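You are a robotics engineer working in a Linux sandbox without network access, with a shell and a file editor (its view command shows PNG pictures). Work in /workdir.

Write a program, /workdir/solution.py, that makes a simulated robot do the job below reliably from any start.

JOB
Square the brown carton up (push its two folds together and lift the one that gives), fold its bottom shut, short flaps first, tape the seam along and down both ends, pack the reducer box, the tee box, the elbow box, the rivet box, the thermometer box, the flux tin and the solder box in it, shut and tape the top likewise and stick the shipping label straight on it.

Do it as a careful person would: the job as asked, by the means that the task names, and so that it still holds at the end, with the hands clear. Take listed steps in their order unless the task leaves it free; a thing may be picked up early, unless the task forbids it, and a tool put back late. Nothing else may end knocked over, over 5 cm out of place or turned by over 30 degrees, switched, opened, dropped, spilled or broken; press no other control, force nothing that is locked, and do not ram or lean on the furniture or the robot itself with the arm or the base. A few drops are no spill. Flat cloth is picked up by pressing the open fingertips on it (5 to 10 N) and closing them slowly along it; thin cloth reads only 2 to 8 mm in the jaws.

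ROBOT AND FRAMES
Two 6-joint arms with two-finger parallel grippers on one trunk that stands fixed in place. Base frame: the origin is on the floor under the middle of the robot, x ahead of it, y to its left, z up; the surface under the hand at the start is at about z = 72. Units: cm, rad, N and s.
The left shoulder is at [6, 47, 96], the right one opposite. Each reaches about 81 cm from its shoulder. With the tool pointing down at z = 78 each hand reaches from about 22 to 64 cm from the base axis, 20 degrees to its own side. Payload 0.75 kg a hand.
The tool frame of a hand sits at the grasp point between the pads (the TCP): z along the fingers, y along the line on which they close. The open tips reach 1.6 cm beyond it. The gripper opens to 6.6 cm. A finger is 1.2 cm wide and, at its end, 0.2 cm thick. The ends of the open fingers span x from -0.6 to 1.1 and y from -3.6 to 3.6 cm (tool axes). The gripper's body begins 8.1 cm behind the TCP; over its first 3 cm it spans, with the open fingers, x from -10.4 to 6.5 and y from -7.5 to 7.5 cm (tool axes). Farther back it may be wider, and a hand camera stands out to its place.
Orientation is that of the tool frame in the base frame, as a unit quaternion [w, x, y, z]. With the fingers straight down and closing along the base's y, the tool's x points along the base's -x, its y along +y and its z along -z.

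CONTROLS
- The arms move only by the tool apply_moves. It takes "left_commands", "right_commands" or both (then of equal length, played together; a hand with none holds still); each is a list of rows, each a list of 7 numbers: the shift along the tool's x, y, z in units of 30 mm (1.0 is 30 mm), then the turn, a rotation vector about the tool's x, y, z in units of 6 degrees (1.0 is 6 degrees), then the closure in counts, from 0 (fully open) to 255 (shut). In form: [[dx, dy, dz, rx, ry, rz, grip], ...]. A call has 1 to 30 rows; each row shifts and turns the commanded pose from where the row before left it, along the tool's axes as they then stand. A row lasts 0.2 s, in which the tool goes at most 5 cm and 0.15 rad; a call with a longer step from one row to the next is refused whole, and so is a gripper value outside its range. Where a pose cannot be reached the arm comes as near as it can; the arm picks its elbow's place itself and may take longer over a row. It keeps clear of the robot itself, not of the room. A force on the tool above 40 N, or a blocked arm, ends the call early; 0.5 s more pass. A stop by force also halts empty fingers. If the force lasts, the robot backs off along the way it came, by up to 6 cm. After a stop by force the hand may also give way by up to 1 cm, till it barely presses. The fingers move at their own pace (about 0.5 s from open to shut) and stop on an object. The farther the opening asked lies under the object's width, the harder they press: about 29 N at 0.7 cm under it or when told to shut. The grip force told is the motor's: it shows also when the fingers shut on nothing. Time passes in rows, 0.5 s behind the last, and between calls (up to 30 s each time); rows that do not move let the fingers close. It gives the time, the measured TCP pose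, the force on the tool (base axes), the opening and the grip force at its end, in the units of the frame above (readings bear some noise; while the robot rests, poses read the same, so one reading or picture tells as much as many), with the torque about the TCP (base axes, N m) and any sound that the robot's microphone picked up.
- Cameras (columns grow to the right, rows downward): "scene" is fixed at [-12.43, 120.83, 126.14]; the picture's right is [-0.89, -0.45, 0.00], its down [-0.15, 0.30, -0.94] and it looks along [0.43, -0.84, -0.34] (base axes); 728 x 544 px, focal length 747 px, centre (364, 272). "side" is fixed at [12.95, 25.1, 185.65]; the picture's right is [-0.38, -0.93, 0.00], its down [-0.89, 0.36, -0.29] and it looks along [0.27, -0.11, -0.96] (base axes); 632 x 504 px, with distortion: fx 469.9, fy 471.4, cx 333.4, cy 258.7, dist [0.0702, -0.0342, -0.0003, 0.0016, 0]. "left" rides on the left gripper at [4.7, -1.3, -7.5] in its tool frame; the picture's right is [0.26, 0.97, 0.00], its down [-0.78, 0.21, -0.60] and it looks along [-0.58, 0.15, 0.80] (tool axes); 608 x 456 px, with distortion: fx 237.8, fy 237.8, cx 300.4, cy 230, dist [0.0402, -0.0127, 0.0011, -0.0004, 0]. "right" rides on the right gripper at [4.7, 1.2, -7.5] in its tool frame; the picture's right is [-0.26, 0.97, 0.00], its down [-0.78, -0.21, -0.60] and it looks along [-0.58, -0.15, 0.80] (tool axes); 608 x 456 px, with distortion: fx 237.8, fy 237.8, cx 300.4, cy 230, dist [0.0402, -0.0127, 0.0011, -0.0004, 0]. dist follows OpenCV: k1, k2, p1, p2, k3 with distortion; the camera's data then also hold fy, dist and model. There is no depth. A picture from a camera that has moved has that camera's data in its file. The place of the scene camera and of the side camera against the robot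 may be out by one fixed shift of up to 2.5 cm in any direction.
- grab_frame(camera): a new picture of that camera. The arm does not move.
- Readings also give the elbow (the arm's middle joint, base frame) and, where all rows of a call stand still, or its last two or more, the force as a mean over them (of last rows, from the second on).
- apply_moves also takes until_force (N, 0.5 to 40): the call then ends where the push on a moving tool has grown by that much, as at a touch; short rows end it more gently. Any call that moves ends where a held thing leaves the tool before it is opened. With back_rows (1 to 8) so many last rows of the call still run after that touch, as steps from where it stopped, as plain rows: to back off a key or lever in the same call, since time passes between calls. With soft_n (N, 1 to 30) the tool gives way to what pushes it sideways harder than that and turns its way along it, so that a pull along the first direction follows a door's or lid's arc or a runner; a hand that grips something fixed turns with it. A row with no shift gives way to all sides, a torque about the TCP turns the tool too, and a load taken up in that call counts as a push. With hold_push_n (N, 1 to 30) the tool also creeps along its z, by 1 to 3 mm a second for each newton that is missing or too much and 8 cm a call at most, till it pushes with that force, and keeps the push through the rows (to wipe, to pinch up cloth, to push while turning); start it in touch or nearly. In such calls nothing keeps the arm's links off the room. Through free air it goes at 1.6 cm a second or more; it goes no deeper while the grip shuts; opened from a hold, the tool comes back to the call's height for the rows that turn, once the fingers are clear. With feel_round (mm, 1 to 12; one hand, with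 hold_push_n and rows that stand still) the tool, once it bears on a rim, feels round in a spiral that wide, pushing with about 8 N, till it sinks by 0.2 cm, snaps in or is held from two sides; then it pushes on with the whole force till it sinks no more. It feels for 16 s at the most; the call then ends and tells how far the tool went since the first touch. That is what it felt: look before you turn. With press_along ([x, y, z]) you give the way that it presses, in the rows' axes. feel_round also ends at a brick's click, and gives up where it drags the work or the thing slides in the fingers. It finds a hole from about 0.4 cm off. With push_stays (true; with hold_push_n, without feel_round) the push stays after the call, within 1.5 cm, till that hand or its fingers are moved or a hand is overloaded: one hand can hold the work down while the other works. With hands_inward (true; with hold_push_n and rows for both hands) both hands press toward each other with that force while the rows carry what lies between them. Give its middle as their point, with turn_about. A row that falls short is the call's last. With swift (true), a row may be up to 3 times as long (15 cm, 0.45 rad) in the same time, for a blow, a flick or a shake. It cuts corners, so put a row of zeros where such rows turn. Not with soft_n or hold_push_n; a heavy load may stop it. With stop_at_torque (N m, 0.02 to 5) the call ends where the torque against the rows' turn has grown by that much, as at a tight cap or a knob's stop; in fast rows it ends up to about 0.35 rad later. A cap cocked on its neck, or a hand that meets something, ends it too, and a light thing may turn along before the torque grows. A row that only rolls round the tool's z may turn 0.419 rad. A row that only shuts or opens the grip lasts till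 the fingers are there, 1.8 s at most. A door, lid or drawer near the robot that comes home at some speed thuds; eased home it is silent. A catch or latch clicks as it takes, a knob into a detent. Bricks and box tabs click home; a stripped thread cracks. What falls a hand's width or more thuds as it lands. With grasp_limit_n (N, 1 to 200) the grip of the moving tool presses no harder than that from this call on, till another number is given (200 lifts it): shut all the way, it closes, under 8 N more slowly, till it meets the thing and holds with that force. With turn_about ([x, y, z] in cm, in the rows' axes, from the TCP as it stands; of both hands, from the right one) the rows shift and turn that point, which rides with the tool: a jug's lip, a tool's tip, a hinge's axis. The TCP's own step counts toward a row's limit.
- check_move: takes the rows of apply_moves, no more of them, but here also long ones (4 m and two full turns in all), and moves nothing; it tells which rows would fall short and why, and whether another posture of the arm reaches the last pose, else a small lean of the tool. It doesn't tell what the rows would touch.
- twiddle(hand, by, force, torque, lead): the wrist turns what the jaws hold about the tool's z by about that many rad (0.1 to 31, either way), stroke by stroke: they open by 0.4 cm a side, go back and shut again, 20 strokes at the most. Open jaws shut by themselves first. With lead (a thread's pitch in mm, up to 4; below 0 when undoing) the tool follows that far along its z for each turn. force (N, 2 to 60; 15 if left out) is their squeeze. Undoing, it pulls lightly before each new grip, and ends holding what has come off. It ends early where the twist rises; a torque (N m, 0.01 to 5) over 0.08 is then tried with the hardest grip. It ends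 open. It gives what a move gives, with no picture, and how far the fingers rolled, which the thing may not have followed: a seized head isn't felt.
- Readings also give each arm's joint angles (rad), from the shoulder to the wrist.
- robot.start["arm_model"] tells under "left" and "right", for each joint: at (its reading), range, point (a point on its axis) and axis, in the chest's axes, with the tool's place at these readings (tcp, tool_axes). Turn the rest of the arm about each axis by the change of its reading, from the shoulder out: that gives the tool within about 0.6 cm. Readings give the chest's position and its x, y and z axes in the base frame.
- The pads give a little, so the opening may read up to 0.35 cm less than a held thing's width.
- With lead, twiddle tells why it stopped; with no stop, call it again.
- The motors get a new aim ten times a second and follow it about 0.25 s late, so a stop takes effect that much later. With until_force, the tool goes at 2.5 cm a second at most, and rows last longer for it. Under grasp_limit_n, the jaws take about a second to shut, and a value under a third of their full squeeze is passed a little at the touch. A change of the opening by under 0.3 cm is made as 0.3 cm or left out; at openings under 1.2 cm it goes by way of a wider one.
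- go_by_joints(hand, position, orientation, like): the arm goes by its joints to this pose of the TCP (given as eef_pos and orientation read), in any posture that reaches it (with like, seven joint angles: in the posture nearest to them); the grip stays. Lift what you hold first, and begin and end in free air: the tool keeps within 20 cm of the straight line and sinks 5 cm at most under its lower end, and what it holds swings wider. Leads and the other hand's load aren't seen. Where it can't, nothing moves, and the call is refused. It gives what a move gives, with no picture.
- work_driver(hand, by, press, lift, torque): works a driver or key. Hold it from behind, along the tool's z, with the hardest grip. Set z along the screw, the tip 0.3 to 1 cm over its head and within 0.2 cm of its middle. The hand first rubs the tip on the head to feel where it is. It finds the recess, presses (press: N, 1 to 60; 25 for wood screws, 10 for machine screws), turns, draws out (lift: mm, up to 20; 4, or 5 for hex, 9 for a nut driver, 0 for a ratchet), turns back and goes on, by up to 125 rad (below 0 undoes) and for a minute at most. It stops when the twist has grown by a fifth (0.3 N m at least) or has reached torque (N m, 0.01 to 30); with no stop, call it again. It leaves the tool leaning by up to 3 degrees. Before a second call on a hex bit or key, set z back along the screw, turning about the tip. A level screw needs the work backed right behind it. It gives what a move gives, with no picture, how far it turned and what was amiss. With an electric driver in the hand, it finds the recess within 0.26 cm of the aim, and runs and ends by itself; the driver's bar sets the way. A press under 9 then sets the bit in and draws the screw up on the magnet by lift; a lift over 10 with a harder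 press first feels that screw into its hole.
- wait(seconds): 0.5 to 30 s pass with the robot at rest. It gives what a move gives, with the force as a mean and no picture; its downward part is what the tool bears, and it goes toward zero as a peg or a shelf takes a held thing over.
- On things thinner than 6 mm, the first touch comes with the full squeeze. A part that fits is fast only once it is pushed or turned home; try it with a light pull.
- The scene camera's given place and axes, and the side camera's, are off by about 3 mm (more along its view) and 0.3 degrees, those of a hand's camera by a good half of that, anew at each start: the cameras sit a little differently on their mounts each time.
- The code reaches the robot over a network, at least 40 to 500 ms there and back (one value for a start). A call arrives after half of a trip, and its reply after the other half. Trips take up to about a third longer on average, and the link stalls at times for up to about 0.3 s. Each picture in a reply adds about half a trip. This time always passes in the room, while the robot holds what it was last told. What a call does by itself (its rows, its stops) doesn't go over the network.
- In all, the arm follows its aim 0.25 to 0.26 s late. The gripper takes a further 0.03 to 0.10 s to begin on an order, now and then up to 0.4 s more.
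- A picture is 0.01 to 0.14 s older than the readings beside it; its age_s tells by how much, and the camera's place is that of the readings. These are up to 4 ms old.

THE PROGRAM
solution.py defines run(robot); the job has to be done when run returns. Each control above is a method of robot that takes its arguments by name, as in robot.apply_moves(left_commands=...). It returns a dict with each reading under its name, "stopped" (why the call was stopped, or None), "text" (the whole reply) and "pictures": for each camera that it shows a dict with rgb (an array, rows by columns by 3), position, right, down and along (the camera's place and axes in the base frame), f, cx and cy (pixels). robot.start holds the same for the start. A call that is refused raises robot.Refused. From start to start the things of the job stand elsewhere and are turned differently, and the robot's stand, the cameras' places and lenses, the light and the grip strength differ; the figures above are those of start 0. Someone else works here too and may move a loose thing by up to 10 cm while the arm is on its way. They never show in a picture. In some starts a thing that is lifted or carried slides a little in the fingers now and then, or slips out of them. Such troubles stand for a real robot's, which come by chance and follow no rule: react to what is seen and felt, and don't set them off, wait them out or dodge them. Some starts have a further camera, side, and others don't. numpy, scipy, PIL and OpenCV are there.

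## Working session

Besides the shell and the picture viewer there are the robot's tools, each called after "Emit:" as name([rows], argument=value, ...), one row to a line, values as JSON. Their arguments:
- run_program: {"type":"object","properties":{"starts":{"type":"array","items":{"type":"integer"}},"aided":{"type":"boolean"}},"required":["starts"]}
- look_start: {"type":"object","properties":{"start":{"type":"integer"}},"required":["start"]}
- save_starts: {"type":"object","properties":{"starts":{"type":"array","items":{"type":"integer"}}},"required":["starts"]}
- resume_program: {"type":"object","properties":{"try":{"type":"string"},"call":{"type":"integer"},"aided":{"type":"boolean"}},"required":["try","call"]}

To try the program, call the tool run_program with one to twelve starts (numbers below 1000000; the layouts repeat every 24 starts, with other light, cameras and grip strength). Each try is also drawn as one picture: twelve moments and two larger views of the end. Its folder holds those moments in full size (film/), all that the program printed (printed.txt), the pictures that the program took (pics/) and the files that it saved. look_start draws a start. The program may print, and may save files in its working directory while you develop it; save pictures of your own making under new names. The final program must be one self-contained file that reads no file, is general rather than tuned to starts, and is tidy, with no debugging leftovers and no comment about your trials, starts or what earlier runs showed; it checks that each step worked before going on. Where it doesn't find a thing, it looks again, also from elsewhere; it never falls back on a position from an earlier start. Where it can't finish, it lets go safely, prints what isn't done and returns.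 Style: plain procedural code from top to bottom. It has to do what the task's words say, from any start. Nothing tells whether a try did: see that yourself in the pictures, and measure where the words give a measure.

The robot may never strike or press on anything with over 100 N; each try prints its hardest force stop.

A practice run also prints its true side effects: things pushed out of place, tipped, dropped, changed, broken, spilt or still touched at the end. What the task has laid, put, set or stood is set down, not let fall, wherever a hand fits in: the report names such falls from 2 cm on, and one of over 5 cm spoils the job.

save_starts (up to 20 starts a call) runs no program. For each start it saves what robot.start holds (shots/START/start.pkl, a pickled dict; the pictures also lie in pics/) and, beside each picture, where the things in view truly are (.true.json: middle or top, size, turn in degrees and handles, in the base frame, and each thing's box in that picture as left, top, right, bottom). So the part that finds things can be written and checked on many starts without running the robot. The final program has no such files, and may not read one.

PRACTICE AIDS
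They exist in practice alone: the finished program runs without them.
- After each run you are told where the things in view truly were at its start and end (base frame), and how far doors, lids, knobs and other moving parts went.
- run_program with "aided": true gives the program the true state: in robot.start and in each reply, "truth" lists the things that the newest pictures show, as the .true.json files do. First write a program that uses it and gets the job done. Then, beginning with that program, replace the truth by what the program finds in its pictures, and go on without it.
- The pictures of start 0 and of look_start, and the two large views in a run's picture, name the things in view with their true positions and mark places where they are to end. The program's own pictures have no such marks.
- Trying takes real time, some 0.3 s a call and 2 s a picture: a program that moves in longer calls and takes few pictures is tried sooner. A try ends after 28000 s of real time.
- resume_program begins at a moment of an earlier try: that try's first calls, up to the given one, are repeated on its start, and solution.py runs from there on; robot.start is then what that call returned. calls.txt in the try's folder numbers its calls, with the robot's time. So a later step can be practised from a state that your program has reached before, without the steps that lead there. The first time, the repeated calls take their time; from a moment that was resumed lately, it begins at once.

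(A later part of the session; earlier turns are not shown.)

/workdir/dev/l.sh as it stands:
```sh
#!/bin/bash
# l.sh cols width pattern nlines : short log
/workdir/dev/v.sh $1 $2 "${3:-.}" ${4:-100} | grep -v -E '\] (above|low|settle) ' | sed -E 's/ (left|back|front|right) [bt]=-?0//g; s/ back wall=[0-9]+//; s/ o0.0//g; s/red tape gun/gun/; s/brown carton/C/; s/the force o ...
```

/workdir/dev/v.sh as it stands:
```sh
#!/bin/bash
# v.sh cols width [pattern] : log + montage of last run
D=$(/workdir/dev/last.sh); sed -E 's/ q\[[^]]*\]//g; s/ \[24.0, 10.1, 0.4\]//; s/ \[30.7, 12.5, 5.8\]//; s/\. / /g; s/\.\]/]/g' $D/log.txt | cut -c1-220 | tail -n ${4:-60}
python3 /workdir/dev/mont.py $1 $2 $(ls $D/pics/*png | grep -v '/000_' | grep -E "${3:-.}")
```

```bash
cd /workdir; dev/l.sh 4 400 '0(1[1-9]|[2-9].)_'
```

```text
[8 12] down r p[39.5 -37.4 75.4] d[-0.3 0.3 0.1] a1 F[-1 -0 2] o5.5 l p[43.8 10.5 74.7] d[0.1 0.1 0.3] a1 F[-8 9 21]
[9 14] shut r p[39.6 -37.4 75.4] d[-0.2 0.4 0.1] a0 F[1 0 5] o2.2
   gun {'centre': [45.3, -34.9, 76.1], 'yaw': 9.0, 'tilt': 0, 'foot_top_z': [73.2, 79.0], 'handles': [[36.3, -38.1, 76.1]]} in hand [-6   1.5 -0.6] [ 3.4 -0.1 -0.7] ['gun', 'tape board']
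[11 18] lift r p[39.4 -37.6 86.9] d[-0.4 0.2 -0.4] a1 F[0 1 -8] o2.2
   gun {'centre': [44.7, -35.1, 83.8], 'yaw': 11.0, 'tilt': 34, 'foot_top_z': [72.8, 94.7], 'handles': [[37.4, -38.2, 89.0]]} in hand [-5.7  1.4  3 ] [ 2.1 -0.2 -2.1] ['gun']
CHECKPOINT lifted call 12
0.5611354465472497 [ 0.76  0.21  2.03  0.37 -0.71  2.33] 0.11665010483142213
[13 20] up r p[35.6 -36.2 105.6] d[-0.4 -0.2 -0.4] a1 F[2 -0 -7] o2.2
[14 26] turn r p[48.7 -12.1 104.9] d[-0.5 0.3 -0.5] a2 F[0 0 -1] o2.2
   gun {'centre': [53.3, -14.3, 100.5], 'yaw': -4.0, 'tilt': 120, 'foot_top_z': [84.9, 116.1], 'handles': [[46.2, -12.5, 106.6]]} in hand [-5.9  1.7  2.9] [ 1.9 -0  -2.3] ['gun']
   gun {'centre': [53.3, -14.2, 90.5], 'yaw': -4.0, 'tilt': 120, 'foot_top_z': [74.9, 106.1], 'handles': [[46.2, -12.4, 96.6]]} in hand [-5.9  1.5  3 ] [ 1.8 -0.2 -2.3] ['gun']
CHECKPOINT over call 18
[19 31] touch r p[48.7 -12.2 92.6] d[-0.4 0.2 -0.9] a2 F[-3 -3 0] o2.2
   gun {'centre': [53.3, -14.4, 88.0], 'yaw': -5.0, 'tilt': 119, 'foot_top_z': [72.4, 103.7], 'handles': [[46.3, -12.5, 94.1]]} in hand [-6   1.6  2.9] [ 1.8 -0.1 -2.3] ['gun']
[21 34] draw r p[47 -8.8 92.6] d[-0.2 0.1 -0.8] a2 F[-3 -4 -1] o2.2
   gun {'centre': [51.5, -11.0, 88.0], 'yaw': -5.0, 'tilt': 120, 'foot_top_z': [72.4, 103.7], 'handles': [[44.5, -9.2, 94.2]]} in hand [-6   1.5  2.9] [ 1.8 -0.1 -2.3] ['gun']
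[23 37] draw r p[43.9 -3.8 92.6] d[-0.3 -0 -0.8] a2 F[-3 -4 0] o2.2
   gun {'centre': [48.4, -5.9, 88.1], 'yaw': -5.0, 'tilt': 119, 'foot_top_z': [72.4, 103.7], 'handles': [[41.4, -4.0, 94.2]]} in hand [-5.8  1.5  3 ] [ 1.9 -0.2 -2.3] ['gun']
[25 40] draw r p[41 1.4 92.5] d[-0.1 -0.1 -0.9] a2 F[-3 -6 -1] o2.2
   gun {'centre': [45.4, -0.8, 87.9], 'yaw': -5.0, 'tilt': 119, 'foot_top_z': [72.2, 103.6], 'handles': [[38.4, 1.1, 94.1]]} in hand [-5.9  1.4  2.8] [ 1.9 -0.2 -2.4] ['gun']
CHECKPOINT drawn call 26
[28 44] rise r p[41 1.4 95.3] d[-0.1 -0.1 -1.1] a2 F[3 6 -9] o2.2
   gun {'centre': [45.4, -0.7, 90.9], 'yaw': -5.0, 'tilt': 120, 'foot_top_z': [75.3, 106.6], 'handles': [[38.3, 1.2, 97.0]]} in hand [-5.8  1.4  2.9] [ 2  -0.3 -2.4] ['gun']
[30 46] rise r p[41 1.6 98.6] d[-0.1 0.1 -0.8] a1 F[0 1 -9] o2.2
   gun {'centre': [45.5, -0.5, 94.3], 'yaw': -5.0, 'tilt': 120, 'foot_top_z': [78.7, 109.9], 'handles': [[38.4, 1.4, 100.4]]} in hand [-5.7  1.5  2.9] [ 2.1 -0.2 -2.4] ['gun']
   limit right [ 0.82  0.36  2.05  0.39 -0.88  3.06]
[32 52] rise r p[47.8 -10.5 98.4] d[-0.2 0.1 -1.1] a2 F[5 6 -10] o2.2
   gun {'centre': [50.5, -9.6, 92.3], 'yaw': 43.0, 'tilt': 122, 'foot_top_z': [77.0, 107.6], 'handles': [[45.9, -11.7, 100.4]]} in hand [-5.9  1.4  2.9] [ 1.9 -0.2 -2.3] ['gun']
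```

View /tmp/m.png

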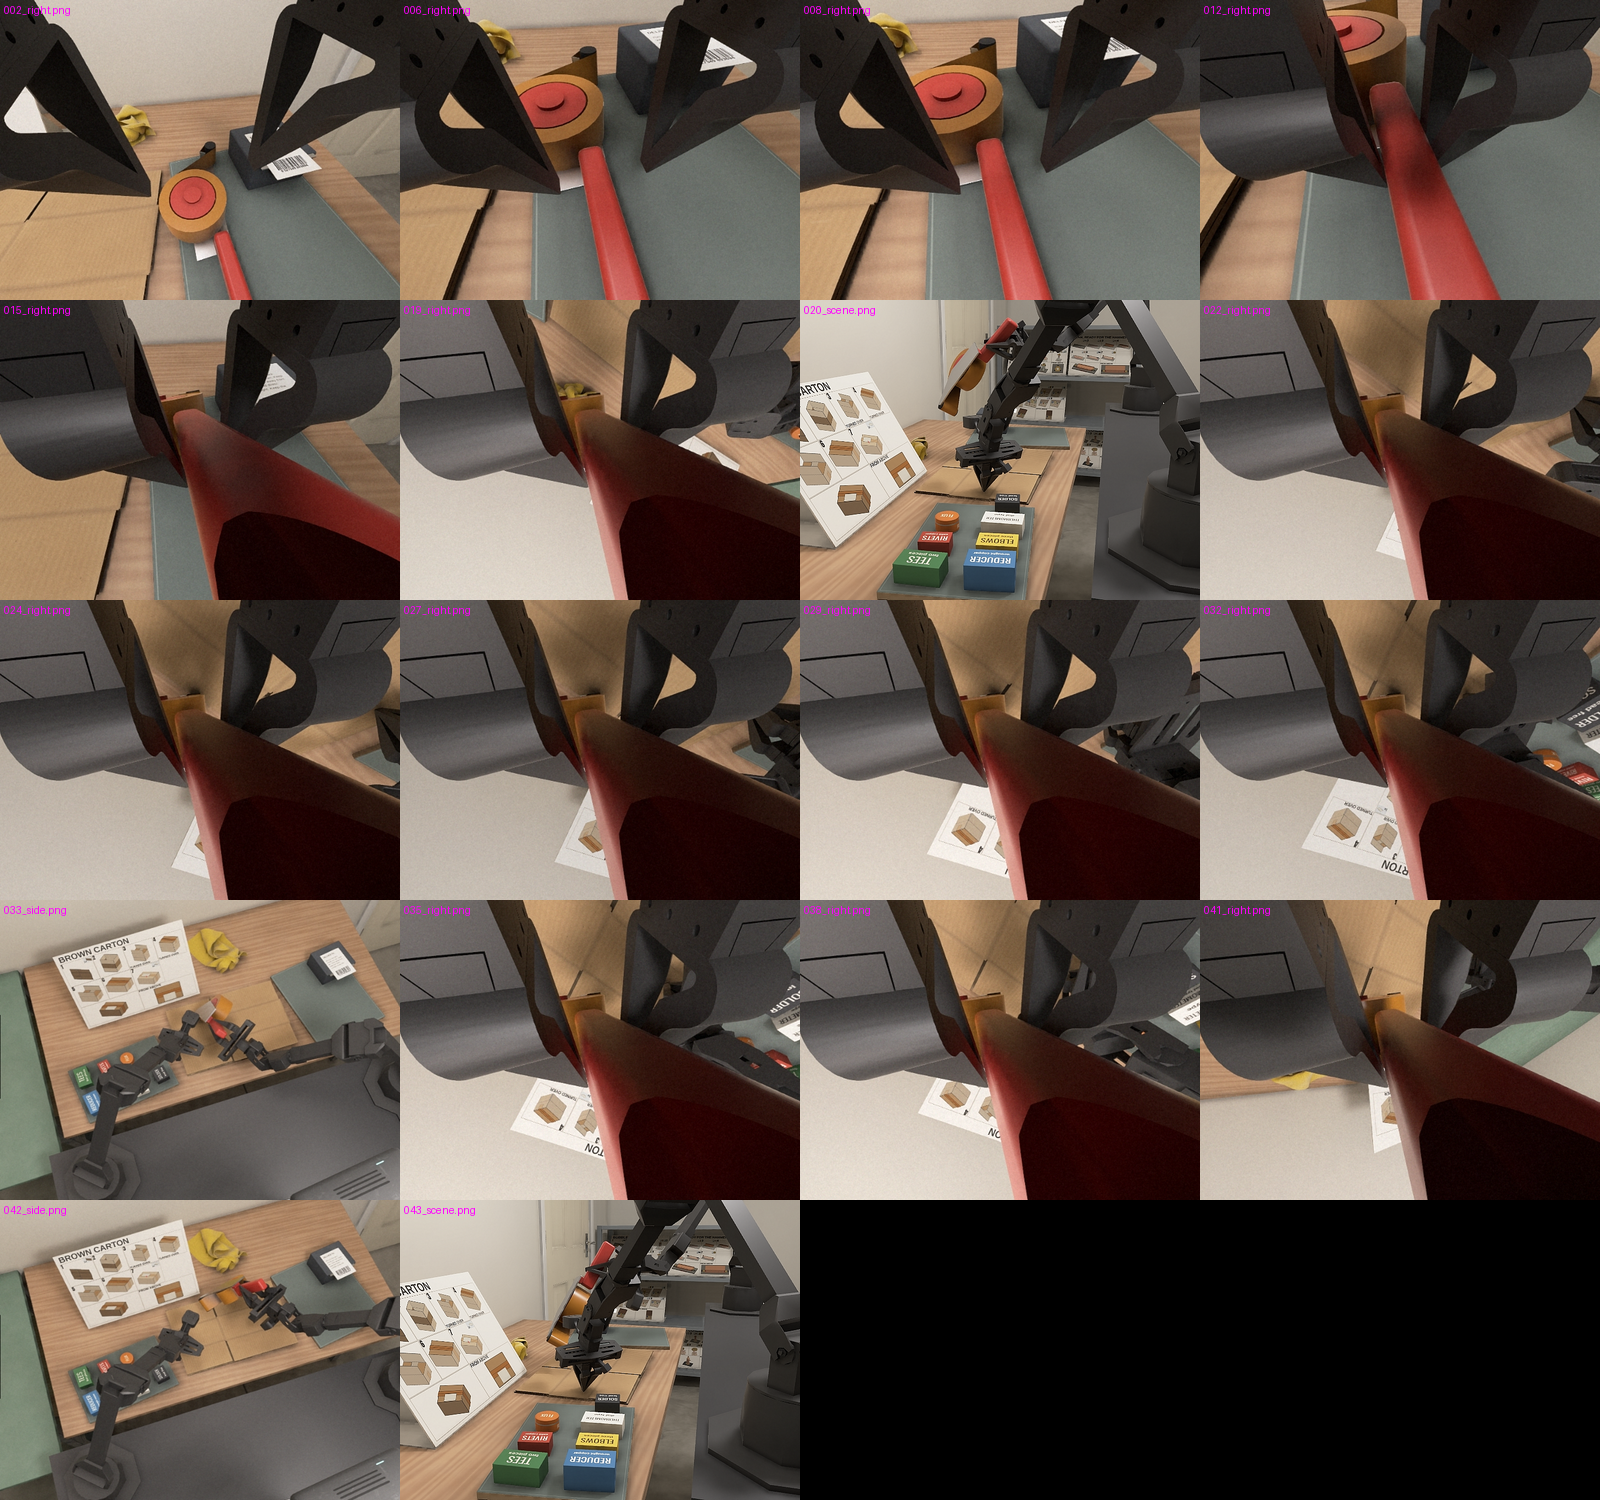

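```bash
cd /workdir; ls dev runs; wc -l dev/*.py
```

```text
dev:
cal0.py
cal1.py
e1.py
e2.py
e3.py
e4.py
e5.py
e6.py
e7.py
l.sh
last.sh
lib0.py
lib1.py
mont.py
v.sh
vis0.py

runs:
003_start0
004_start0
006_start0
007_start7
008_start11
008_start8
009_start8
010_start1
010_start8
011_start8
012_start8
013_start8
014_start8
015_start8
016_start8
017_start8
018_start8
019_start8
020_start8
   58 dev/cal0.py
   93 dev/cal1.py
   40 dev/e1.py
   14 dev/e2.py
   15 dev/e3.py
   27 dev/e4.py
   32 dev/e5.py
   19 dev/e6.py
   29 dev/e7.py
   18 dev/lib0.py
  231 dev/lib1.py
   13 dev/mont.py
   34 dev/vis0.py
  623 total
```

```bash
cd /workdir; cat dev/lib1.py
```

```text
import numpy as np, cv2, time, pickle
from scipy.spatial.transform import Rotation as Rot
np.set_printoptions(precision=2, suppress=True, linewidth=160)
def A(*a): return np.array(a,float)
def q2R(q): return Rot.from_quat([q[1],q[2],q[3],q[0]]).as_matrix()
def R2q(R):
    q=Rot.from_matrix(R).as_quat(); return [float(q[3]),float(q[0]),float(q[1]),float(q[2])]
def rot(ax,deg): return Rot.from_euler(ax,deg,degrees=True).as_matrix()
def rv(v): return Rot.from_rotvec(v).as_matrix()
def logR(R): return Rot.from_matrix(R).as_rotvec()
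def unit(v): v=np.array(v,float); return v/np.linalg.norm(v)
def frame(z,y):
    z=unit(z); y=np.array(y,float); y=unit(y-z*(y@z)); return np.column_stack([np.cross(y,z),y,z])
DOWN=np.diag([-1.,1,-1])
SH={'left':A(6,47,96),'right':A(6,-47,96)}
L1=np.hypot(30,5.955); A1=np.arctan2(5.955,30); L2=30.0; L3=19.97
LO=A(-3.054,-1.815,0.035,-3.054,-1.8326,-3.054); HI=A(3.054,1.2217,3.1067,3.054,2.199,3.054)
GIVE=np.radians(A(.78,.2,.17,1.5,.33,1.5))
def Rz(a): c,s=np.cos(a),np.sin(a); return np.array([[c,-s,0],[s,c,0],[0,0,1]])
def Ry(a): c,s=np.cos(a),np.sin(a); return np.array([[c,0,s],[0,1,0],[-s,0,c]])
def fk(h,q,full=False):
    s=1 if h=='right' else -1
    B=Rz(s*q[0]); e=SH[h]+B@Ry(q[1]+A1)@A(0,0,L1)
    F=B@Ry(q[1]+q[2]); w=e+F@A(0,0,L2)
    R=F@Rz(s*q[3])@Ry(q[4])@Rz(s*q[5])
    return (w+R@A(0,0,L3),R,e,w) if full else (w+R@A(0,0,L3),R)
def ik(h,p,R,near=None):
    s=1 if h=='right' else -1
    w=p-L3*R[:,2]-SH[h]; d=np.linalg.norm(w)
    if d>L1+L2-1e-6: return None
    az=np.arctan2(w[1],w[0]); ph=np.arctan2(np.hypot(w[0],w[1]),w[2])
    a=ph-np.arccos((L1*L1+d*d-L2*L2)/(2*L1*d)); b=ph+np.arccos((L2*L2+d*d-L1*L1)/(2*L2*d))
    M=(Rz(az)@Ry(b)).T@R
    out=[]
    for sg in (1,-1):
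        q5=sg*np.arccos(np.clip(M[2,2],-1,1)); q4=np.arctan2(sg*M[1,2],sg*M[0,2]); q6=np.arctan2(sg*M[2,1],-sg*M[2,0])
        out.append(A(s*az,a-A1,b-a+A1,s*q4,q5,s*q6))
    if near is None: return out[0]
    return min(out,key=lambda q:np.abs(q-near).sum())
def q6(r,h): return np.delete(np.array(r[h+'_joint angles']),2)
class S: pass
OFFS={8:([-1.2,-.76,.7,4.08,-1.45,2.02],[-.99,-.53,.65,4.11,-1.88,-.7]),11:([-.6,.75,-1.27,1.24,2.47,2.47],[.33,.35,.75,.27,-2.7,-.17])}
def init(robot,start=None):
    S.robot=robot; S.r=robot.start; S.cmd={}; S.q={}; S.grip={}; S.log=[]; S.obst={}; S.push={}; S.rec=[]; S.n=0; S.T={}; S.pics={}; S.fresh=[]; S.sent={}; S.sgn={h:np.zeros(6) for h in SH}; S.bias={h:np.zeros(6) for h in SH}
    S.off={h:np.radians(OFFS[start][i]) if start is not None else np.zeros(6) for i,h in enumerate(SH)}
    for h in SH:
        sync(h); S.grip[h]=0 if S.r[h+'_opening']>6.4 else (255 if S.r[h+'_grasp_force']>5 or S.r[h+'_opening']<0.1 else gcount(S.r[h+'_opening']))
    upd(robot.start)
def gcount(w): return float(np.clip(255*(1-w/6.6),0,255))
def upd(g):
    for t in g.get('truth') or []: S.T[t['name'].replace('brown carton ','')]=t
def meas(h): return fk(h,q6(S.r,h)+S.off[h])
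def sync(h): S.push[h]=np.zeros(3); S.cmd[h]=meas(h); S.q[h]=q6(S.r,h)+S.off[h]; S.sent[h]=fk(h,q6(S.r,h))
def lead(h,q,sgn):
    T=4.4*np.hypot(*(fk(h,q,True)[3]-SH[h])[:2])/42
    return np.radians(A(.12,.15+.09*T,.47,.2,.25,.12)*sgn-A(0,.1*T,0,0,0,0))
def force(h): return np.array(S.r[h+'_wrist_force'])
def note(*a):
    with open('log.txt','a') as f: print(*a,file=f)
def show(tag,*hs):
    s=f"[{S.n} {S.r['clock']:.0f}] {tag}"
    for h in hs:
        p,R=meas(h); s+=f" {h[0]} p{p.round(1)} d{(p-S.cmd[h][0]).round(1)} a{np.degrees(np.linalg.norm(logR(R@S.cmd[h][1].T))):.0f} F{force(h).round(0)} o{S.r[h+'_opening']:.1f} q{q6(S.r,h).round(1)}"
    if S.r['stopped']: s+=' STOP '+S.r['stopped'][11:80]
    if 'short' in S.r['text']: s+=' SHORT '+[l for l in S.r['text'].split('\n') if 'short' in l][0][55:170]
    for l in S.r['text'].split('\n'):
        if 'sound' in l or 'heard' in l: s+=' '+l
    note(' '.join(s.split()).replace('[ ','['))
def solve(h,p,R,near):
    for k in range(40):
        q=ik(h,p,R,near)
        if q is not None: break
        p=p+0.3*unit(SH[h]-(p-L3*R[:,2]))
    if k: note('   beyond reach',h,p.round(1),k*0.3)
    alt=q.copy(); alt[3]+=np.pi; alt[4]*=-1; alt[5]+=np.pi
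    for c in (q,alt):
        for j in (3,5): c[j]+=2*np.pi*np.round((near[j]-c[j])/(2*np.pi))
    q=min(q,alt,key=lambda c:np.abs(c-near).sum())
    if (q-S.off[h]<LO).any() or (q-S.off[h]>HI).any(): note('   limit',h,q)
    return q
def play(tr,tag='',free=False,**kw):
    """tr: hand -> list of (q,grip), one per row; q true joint angles"""
    n=max(len(v) for v in tr.values())
    for h,v in tr.items():
        w=min((clear(h,*fk(h,q),6.6*(1-g/255))+(i,) for i,(q,g,f) in enumerate(v)))
        if w[0]<0.3: note(f'   CLEAR {h} {w[0]:.1f} {w[1]} row {w[2]}')
    for i0 in range(0,n,30):
        args={}; sent={}
        for h,v in tr.items():
            v=(v+[v[-1]]*n)[:n][i0:i0+30]; sent[h]=[S.sent[h]]; rows=[]
            for q,g,f in v:
                S.sgn[h]=np.clip(S.sgn[h]+(q-S.q[h])/0.002,-1,1); S.q[h]=q; S.grip[h]=g
                p0,R0=sent[h][-1]; S.push[h]=f; p,R=fk(h,np.clip(q-S.off[h]-S.bias[h]+lead(h,q,S.sgn[h])+(GIVE*(jac(h,q)[:3].T@f) if f.any() else 0),LO+0.004,HI-0.004))
                d=R0.T@(p-p0); w=logR(R0.T@R); d*=min(1,4.95/(np.linalg.norm(d)+1e-9)); w*=min(1,0.149/(np.linalg.norm(w)+1e-9))
                rows.append([*map(float,d/3),*map(float,np.degrees(w)/6),float(g)]); sent[h].append((p0+R0@d,R0@rv(w)))
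            args[h+'_commands']=rows; S.sent[h]=sent[h][-1]; S.cmd[h]=fk(h,S.q[h])
        S.r=S.robot.apply_moves(**args,**kw); S.n+=1
        why=S.r['stopped'] or ''
        if not why:
            for h in tr: S.rec.append((h,ik(h,*S.sent[h],q6(S.r,h)),q6(S.r,h),force(h),np.array(S.r[h+'_wrist_torque'])))
        for h in tr:
            if why or h+' hand out of reach' in S.r['text']: sync(h)
            if "row's line" in why:
                k=min(int(why.split('row ')[1].split()[0]),len(sent[h])-1); (a,_),(b,R)=sent[h][k-1],sent[h][k]
                if np.linalg.norm(b-a)>1e-3: u=unit(b-a); S.sent[h]=(a+u*((S.sent[h][0]-a)@u),R)
        show(tag,*tr)
        if why: return False
    if free:
        for h in tr: S.bias[h]+=0.6*np.clip(q6(S.r,h)+S.off[h]-S.q[h],-0.02,0.02)*A(1,1,1,0.3,1,0.3)
    return True
def go(tag='',step=4.0,ang=0.125,n=None,hold=0,kw={},joint=False,free=False,**way):
    """way: hand -> list of (p,R[,grip]) waypoints (same count for both hands)"""
    tr={h:[] for h in way}; cur={h:(*S.cmd[h],S.grip[h],S.push[h]) for h in way}; qc={h:S.q[h] for h in way}
    way={h:(v if isinstance(v,list) else [v]) for h,v in way.items()}
    for k in range(max(len(v) for v in way.values())):
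        nx={}
        for h,v in way.items():
            w=v[min(k,len(v)-1)]
            nx[h]=(cur[h][0] if w[0] is None else np.array(w[0],float),cur[h][1] if len(w)<2 or w[1] is None else w[1],w[2] if len(w)>2 and w[2] is not None else cur[h][2],np.array(w[3],float) if len(w)>3 else np.zeros(3))
        if joint:
            qt={h:(joint[h] if isinstance(joint,dict) and h in joint else ik(h,*nx[h][:2],qc[h]*A(1,1,1,0.5,1,0.5))) for h in way}; m=1
            for h in way:
                F=[fk(h,qc[h]+(qt[h]-qc[h])*s) for s in np.linspace(0,1,21)]
                m=max(m,*[int(np.ceil(20*max(np.linalg.norm(b[0]-a[0])/step,np.linalg.norm(logR(a[1].T@b[1]))/ang))) for a,b in zip(F,F[1:])],int(np.abs(qt[h]-qc[h]).max()/0.16))
            for h in way:
                tr[h]+=[(qc[h]+(qt[h]-qc[h])*i/m,nx[h][2],nx[h][3]) for i in range(1,m+1)]; qc[h]=qt[h]
        else:
            m=n or max(1,*[int(np.ceil(max(np.linalg.norm(nx[h][3]-cur[h][3])/3,np.linalg.norm(nx[h][0]-cur[h][0])/step,np.linalg.norm(logR(cur[h][1].T@nx[h][1]))/ang))) for h in way])
            for h in way:
                d=logR(cur[h][1].T@nx[h][1])
                for i in range(1,m+1):
                    qc[h]=solve(h,cur[h][0]+(nx[h][0]-cur[h][0])*i/m,cur[h][1]@rv(d*i/m),qc[h]); tr[h].append((qc[h],nx[h][2],cur[h][3]+(nx[h][3]-cur[h][3])*i/m))
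        cur=nx
    for h in tr: tr[h]+=[tr[h][-1]]*hold
    return play(tr,tag,free,**kw)
def settle(*hs,tol=0.2):
    for it in range(2):
        bad=[h for h in hs if np.linalg.norm(meas(h)[0]-S.cmd[h][0])>tol]
        if not bad: break
        for h in bad:
            e=S.q[h]-q6(S.r,h)-S.off[h]; S.sgn[h]=np.where(np.abs(e)>0.002,np.sign(e),S.sgn[h])
        play({h:[(S.q[h],S.grip[h],S.push[h])]*2 for h in bad},'settle',True)
def snap(*cams):
    for c in cams:
        g=S.robot.grab_frame(camera=c); S.n+=1; upd(g); S.pics[c]=g['pictures'][c]; S.fresh=[t['name'].replace('brown carton ','') for t in g.get('truth') or []]
    return S.pics[cams[-1]]
def state():
    s=''
    for k in S.fresh:
        t=S.T[k]
        if 'now' in t: s+=f" {k.replace(' flap','').replace('bottom','b').replace('top','t')}={t['now']:.0f}"
        if k in('brown carton','red tape gun'): s+=f" {k}:{t['centre']} y{t['yaw']} t{t.get('tilt')} {t['size']}"
    note('   truth',s)
def hand(az,tilt,roll=0):
    """tool leaning by tilt from straight down toward azimuth az; roll 0: camera mount on the leading side"""
    return rot('z',az)@rot('y',-tilt)@DOWN@rot('z',roll)
def tip(p,R): return np.array(p,float)-1.6*R[:,2]
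Z=A(0,0,1)
def keep(*cams):
    snap(*cams)
    S.log.append(dict(n=S.n,r={k:v for k,v in S.r.items() if k not in('pictures','truth')},cmd=dict(S.cmd),pics={c:S.pics[c] for c in cams},T={k:S.T[k] for k in S.fresh}))
def dump(): pickle.dump(S.log,open('keep.pkl','wb')); pickle.dump(S.rec,open('rec.pkl','wb'))

def ck(name):
    note('CHECKPOINT',name,'call',S.n)
    pickle.dump({k:v for k,v in vars(S).items() if k[0]!='_' and k not in('robot','r','log','pics','rec')},open(f'ck_{name}.pkl','wb'))
def resume(robot,run,name):
    init(robot)
    for k,v in pickle.load(open(f'/workdir/runs/{run}/ck_{name}.pkl','rb')).items(): setattr(S,k,v)
def jac(h,q):
    p,R=fk(h,q); J=np.zeros((6,6))
    for j in range(6):
        p2,R2=fk(h,q+1e-5*np.eye(6)[j]); J[:3,j]=(p2-p)/1e-3; J[3:,j]=logR(R2@R.T)/1e-5
    return J

def grid(*ax): return np.stack(np.meshgrid(*ax,indexing='ij'),-1).reshape(-1,3)
def handpts(h,w):
    P=[(a*(0.6+0.36*min(s,6)),b*(w/2+c*(0.2+0.4*min(s,6))),1.6-s) for s in (0,1,2,3,4,5,6,8) for a in(-1,1) for b in(-1,1) for c in(0,1)]
    cy=1.2 if h=='right' else -1.3
    return np.vstack([P,grid([-2.3,2.3],np.linspace(-7.5,7.5,7),[-8.1,-10.5]),grid([-2.5,2.5],[-3,3],[-12,-15,-18,-21]),
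        grid([4.4,6.6],[cy-1,cy+1],[-7,-9]),grid([-6,-8.5,-10.8],[-2.2,2.2],[-10.3,-13.5])])
def boxdist(P,b):
    c,R,s=b; d=np.abs((P-c)@R)-np.array(s)/2
    return np.linalg.norm(np.maximum(d,0),axis=1)+np.minimum(d.max(1),0)
def clear(h,p,R,w,obst=None):
    P=handpts(h,w)@R.T+p
    return min([(P[64:,2].min()-72,'table')]+[(boxdist(P,b).min(),k) for k,b in (obst or S.obst).items()])
ITEMS=['reducer box','tee box','elbow box','rivet box','thermometer box','flux tin','solder box']
def obstacles():
    for k in ITEMS+['order board','tape board']:
        if k in S.T: t=S.T[k]; S.obst[k]=(A(*t['centre']),rot('z',t['yaw']),t['size'])
    if 'red tape gun' in S.T:
        t=S.T['red tape gun']; R=rot('z',t['yaw']); c=A(*t['centre'])
        S.obst['roll']=(c+R@A(1.5,1,0),R,(9.5,10.5,5.8)); S.obst['handle']=(c+R@A(-9.4,-1.8,0),R,(12,3.4,3.4))
    S.obst['platform']=(A(-10,0,70),np.eye(3),(54,130,16))
def cart():
    c=S.T['brown carton']; C=A(*c['centre']); C[2]=72; ex=rot('z',c['yaw'])@A(1,0,0)
    return C,ex,np.cross(Z,ex),c['yaw']
def at(p,R,g=None,f=(0,0,0)): return (tip(p,R),R,g,f)
def edge(p,R,g=None,f=(0,0,0)): return (np.array(p,float)-R@A(-0.6,0,1.6),R,g,f)

def branches(h,poses):
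    """joint paths of both wrist postures along the poses, each with its margin (rad) to limits and singularity"""
    out=[]; P=[poses[0][:2]]
    for a,b in zip(poses,poses[1:]):
        d=logR(a[1].T@b[1]); m=int(max(np.linalg.norm(d)/0.15,np.linalg.norm(b[0]-a[0])/3))+1
        P+=[(a[0]+(b[0]-a[0])*i/m,a[1]@rv(d*i/m)) for i in range(1,m+1)]
    q0=ik(h,*P[0])
    if q0 is None: return [(-9,None)]
    for fl in (0,1):
        q=q0.copy()
        if fl: q[3]-=np.pi*np.sign(q[3]); q[4]*=-1; q[5]-=np.pi*np.sign(q[5])
        Q=[q]
        for p,R in P[1:]:
            q=ik(h,p,R,Q[-1])
            if q is None: return [(-9,None)]
            alt=q.copy(); alt[3]+=np.pi; alt[4]*=-1; alt[5]+=np.pi
            for c in (q,alt):
                for j in (3,5): c[j]+=2*np.pi*np.round((Q[-1][j]-c[j])/(2*np.pi))
            Q.append(min(q,alt,key=lambda c:np.abs(c-Q[-1]).sum()))
        Q=np.array(Q); Qr=Q-S.off[h]
        out.append((min((Qr-LO).min(),(HI-Qr).min(),np.abs(Q[:,4]).min()*1.5),Q))
    return sorted(out,key=lambda o:-o[0])

ROLLER=A(14.2,-5.1,0); GRIPAT=A(-5.8,-1.8,-0.8)
def gunpose(p,az,beta):
    """gun frame (origin, axes u v n) with the roller axis at p, travelling toward azimuth az, handle raised by beta"""
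    X=rot('z',az)@A(1,0,0); b=np.radians(beta); u=-X*np.cos(b)-Z*np.sin(b); v=-X*np.sin(b)+Z*np.cos(b)
    G=np.column_stack([u,v,np.cross(u,v)]); return np.array(p,float)-G@ROLLER,G
def gunhand(p,az,beta):
    o,G=gunpose(p,az,beta); return o+G@GRIPAT,G@DOWN
```

```bash
cd /workdir; cat dev/e5.py; echo ------; cat dev/e6.py; echo ------; cat dev/e7.py; echo -----; cat dev/l.sh
```

```text
def cart():
    c=S.T['brown carton']; C=A(*c['centre']); C[2]=72; ex=rot('z',c['yaw'])@A(1,0,0)
    return C,ex,np.cross(Z,ex),c['yaw']
def at(p,R,g=None,f=(0,0,0)): return (tip(p,R),R,g,f)
def edge(p,R,g=None,f=(0,0,0)): return (np.array(p,float)-R@A(-0.6,0,1.6),R,g,f)
def run(robot):
    init(robot,8); snap('side'); obstacles()
    C,ex,ey,yaw=cart()
    RL=hand(-40,10); RR=hand(40,10)
    pl=C-7*ex; pr=C+24*ex
    go('above',joint=True,free=True,left=at(pl+11*Z,RL,255),right=at(pr+11*Z,RR,255))
    go('low',free=True,left=at(pl+2.5*Z,RL),right=at(pr+2.5*Z,RR))
    d=A(-6.5,0,0)
    go('drag',step=1,left=[at(pl+0.3*Z,RL),at(pl+d+0.3*Z,RL),at(pl+d+5*Z,RL)],right=[at(pr+0.6*Z,RR),at(pr+d+0.6*Z,RR),at(pr+d+5*Z,RR)])
    snap('scene'); state(); obstacles(); ck('dragged')
    C,ex,ey,yaw=cart()
    Lf=C-12*ex+0.5*ey; Rf=C+29*ex-1.5*ey
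    def HL(t): return hand(yaw,t)
    def HR(t): return hand(yaw+180,t)
    RL=HL(22); RR=HR(8); zl=0.45; zr=0.6
    go('above',joint=True,free=True,left=edge(Lf-0.7*ex+6*Z,RL,255),right=edge(Rf+0.7*ex+8*Z,RR,gcount(2.5)))
    go('low',free=True,left=edge(Lf-0.7*ex+2*Z,RL),right=edge(Rf+0.7*ex+2*Z,RR)); settle('left','right')
    go('down',step=0.6,left=edge(Lf-0.7*ex+(zl-0.2)*Z,RL),right=edge(Rf+0.7*ex+zr*Z,RR))
    Rf=Rf+0.15*ex
    go('in',step=0.5,left=edge(Lf+zl*Z,RL),right=edge(Rf+zr*Z,RR))
    for th,F in ((2,10),(2,20),(6,22),(12,20),(20,12),(35,6),(50,4),(65,3),(80,3),(90,3)):
        t=np.radians(th); sh=min(7,17*(1-np.cos(t))*0.9)
        RL=HL(np.interp(th,[35,80],[22,44])); RR=HR(np.interp(th,[20,90],[8,45]))
        go(f'th{th}',step=0.6,left=edge(Lf+sh*ex+np.interp(th,[35,80],[zl,1.5])*Z,RL,None,F*ex),right=edge(Rf+(sh-17*(1-np.cos(t)))*ex+(zr-0.6+17*np.sin(t))*Z,RR,None,-F*ex))
        if F!=10: snap('scene'); state()
    ck('square')
    dump()
------
def run(robot):
    resume(robot,'015_start8','square')
    C,ex,ey,yaw=cart()
    p,R=meas('right')
    go('press',step=1,right=(p-0.3*ex-0.3*Z,R,None,-8*Z-2*ex)); snap('scene'); state()
    p,R=S.cmd['left']
    go('leave',step=1,left=[(p-1*ex+0.5*Z,),(p-2*ex+10*Z,)]); snap('scene'); state()
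    ck('pressed')
    C,ex,ey,yaw=cart()
    H=C-12.35*ex-4.7*ey+11*Z
    def P(a,r): a=np.radians(a); return H+r*(-ey*np.cos(a)+ex*np.sin(a))
    go('above',joint=True,left=at(P(-15,6.5),hand(yaw+10,72)))
    for a,back in ((30,0),(60,0),(90,0),(110,0),(130,0)):
        go(f'fold{a}',step=1,left=[at(P(b,6),hand(yaw+10+b*0.3,72)) for b in range(0,a+1,10)]); snap('scene'); state()
        go('back',step=1,left=[at(P(b,6),hand(yaw+10+b*0.3,72)) for b in range(a-10,-1,-10)]); snap('scene'); state()
    ck('folded')
    p,R=meas('right')
    go('release',step=1,right=(p+3*ex+3*Z,R)); snap('scene','side'); state()
    dump()
------
def gun():
    t=S.T['red tape gun']; return A(*t['centre']),rot('z',t['yaw'])
def gstate():
    t=S.T['red tape gun']; p,R=meas('right'); note('   gun',{k:v for k,v in t.items() if k in('centre','yaw','tilt','handles','foot_top_z')},'in hand',(R.T@(A(*t['centre'])-p)).round(1),(R.T@(A(*t['handles'][0])-p)).round(1),[k for k in S.fresh if 'tape' in k])
def run(robot):
    init(robot,8); go('above',joint=True,free=True,right=(A(42,-35,95),hand(10,10),0)); snap('right')
    G,U=gun()
    go('above',joint=True,free=True,right=(G+U@GRIPAT+10*Z,U@DOWN,gcount(5.5)),left=at(A(44,10,80),hand(-45,20),255))
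    go('low',free=True,right=(G+U@GRIPAT+6*Z,U@DOWN)); snap('right'); G,U=gun()
    go('low',free=True,right=(G+U@GRIPAT+5*Z,U@DOWN)); settle('right'); snap('right'); G,U=gun()
    go('down',step=1.5,right=(G+U@GRIPAT,U@DOWN),left=at(A(44,10,72.9),hand(-45,20),255,-10*Z))
    go('shut',hold=3,right=(None,None,255)); snap('right'); gstate()
    go('lift',step=1,right=(G+U@GRIPAT+12*Z,U@DOWN)); snap('right'); gstate()
    ck('lifted')
    az=120; X=rot('z',az)@A(1,0,0); P0=A(52,-19,73.3+1.15)
    path=[gunhand(P0+12*Z,az,60),gunhand(P0,az,60),gunhand(P0+16*X,az,60)]
    b=branches('right',path); note(b[0][0],b[0][1][0],b[1][0])
    go('up',right=(A(36,-36,106),U@DOWN))
    go('turn',joint={'right':b[0][1][0]},right=path[0]); snap('right','scene'); gstate()
    go('low',free=True,right=gunhand(P0+2*Z,az,60)); snap('right'); gstate()
    ck('over')
    go('touch',step=0.5,right=gunhand(P0,az,60)+(None,-5*Z)); snap('right'); gstate()
    for d in (4,10,16):
        go('draw',step=0.7,right=gunhand(P0+d*X,az,60)+(None,-5*Z)); snap('right'); gstate()
    ck('drawn')
    snap('side')
    for h,b in ((3,60),(6,60),(6,100)):
        go('rise',step=0.7,right=gunhand(P0+16*X+h*Z,az,b)); snap('right'); gstate()
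    snap('side','scene')
-----
#!/bin/bash
# l.sh cols width pattern nlines : short log
/workdir/dev/v.sh $1 $2 "${3:-.}" ${4:-100} | grep -v -E '\] (above|low|settle) ' | sed -E 's/ (left|back|front|right) [bt]=-?0//g; s/ back wall=[0-9]+//; s/ o0.0//g; s/red tape gun/gun/; s/brown carton/C/; s/the force on the tool passed its limit at//'
```

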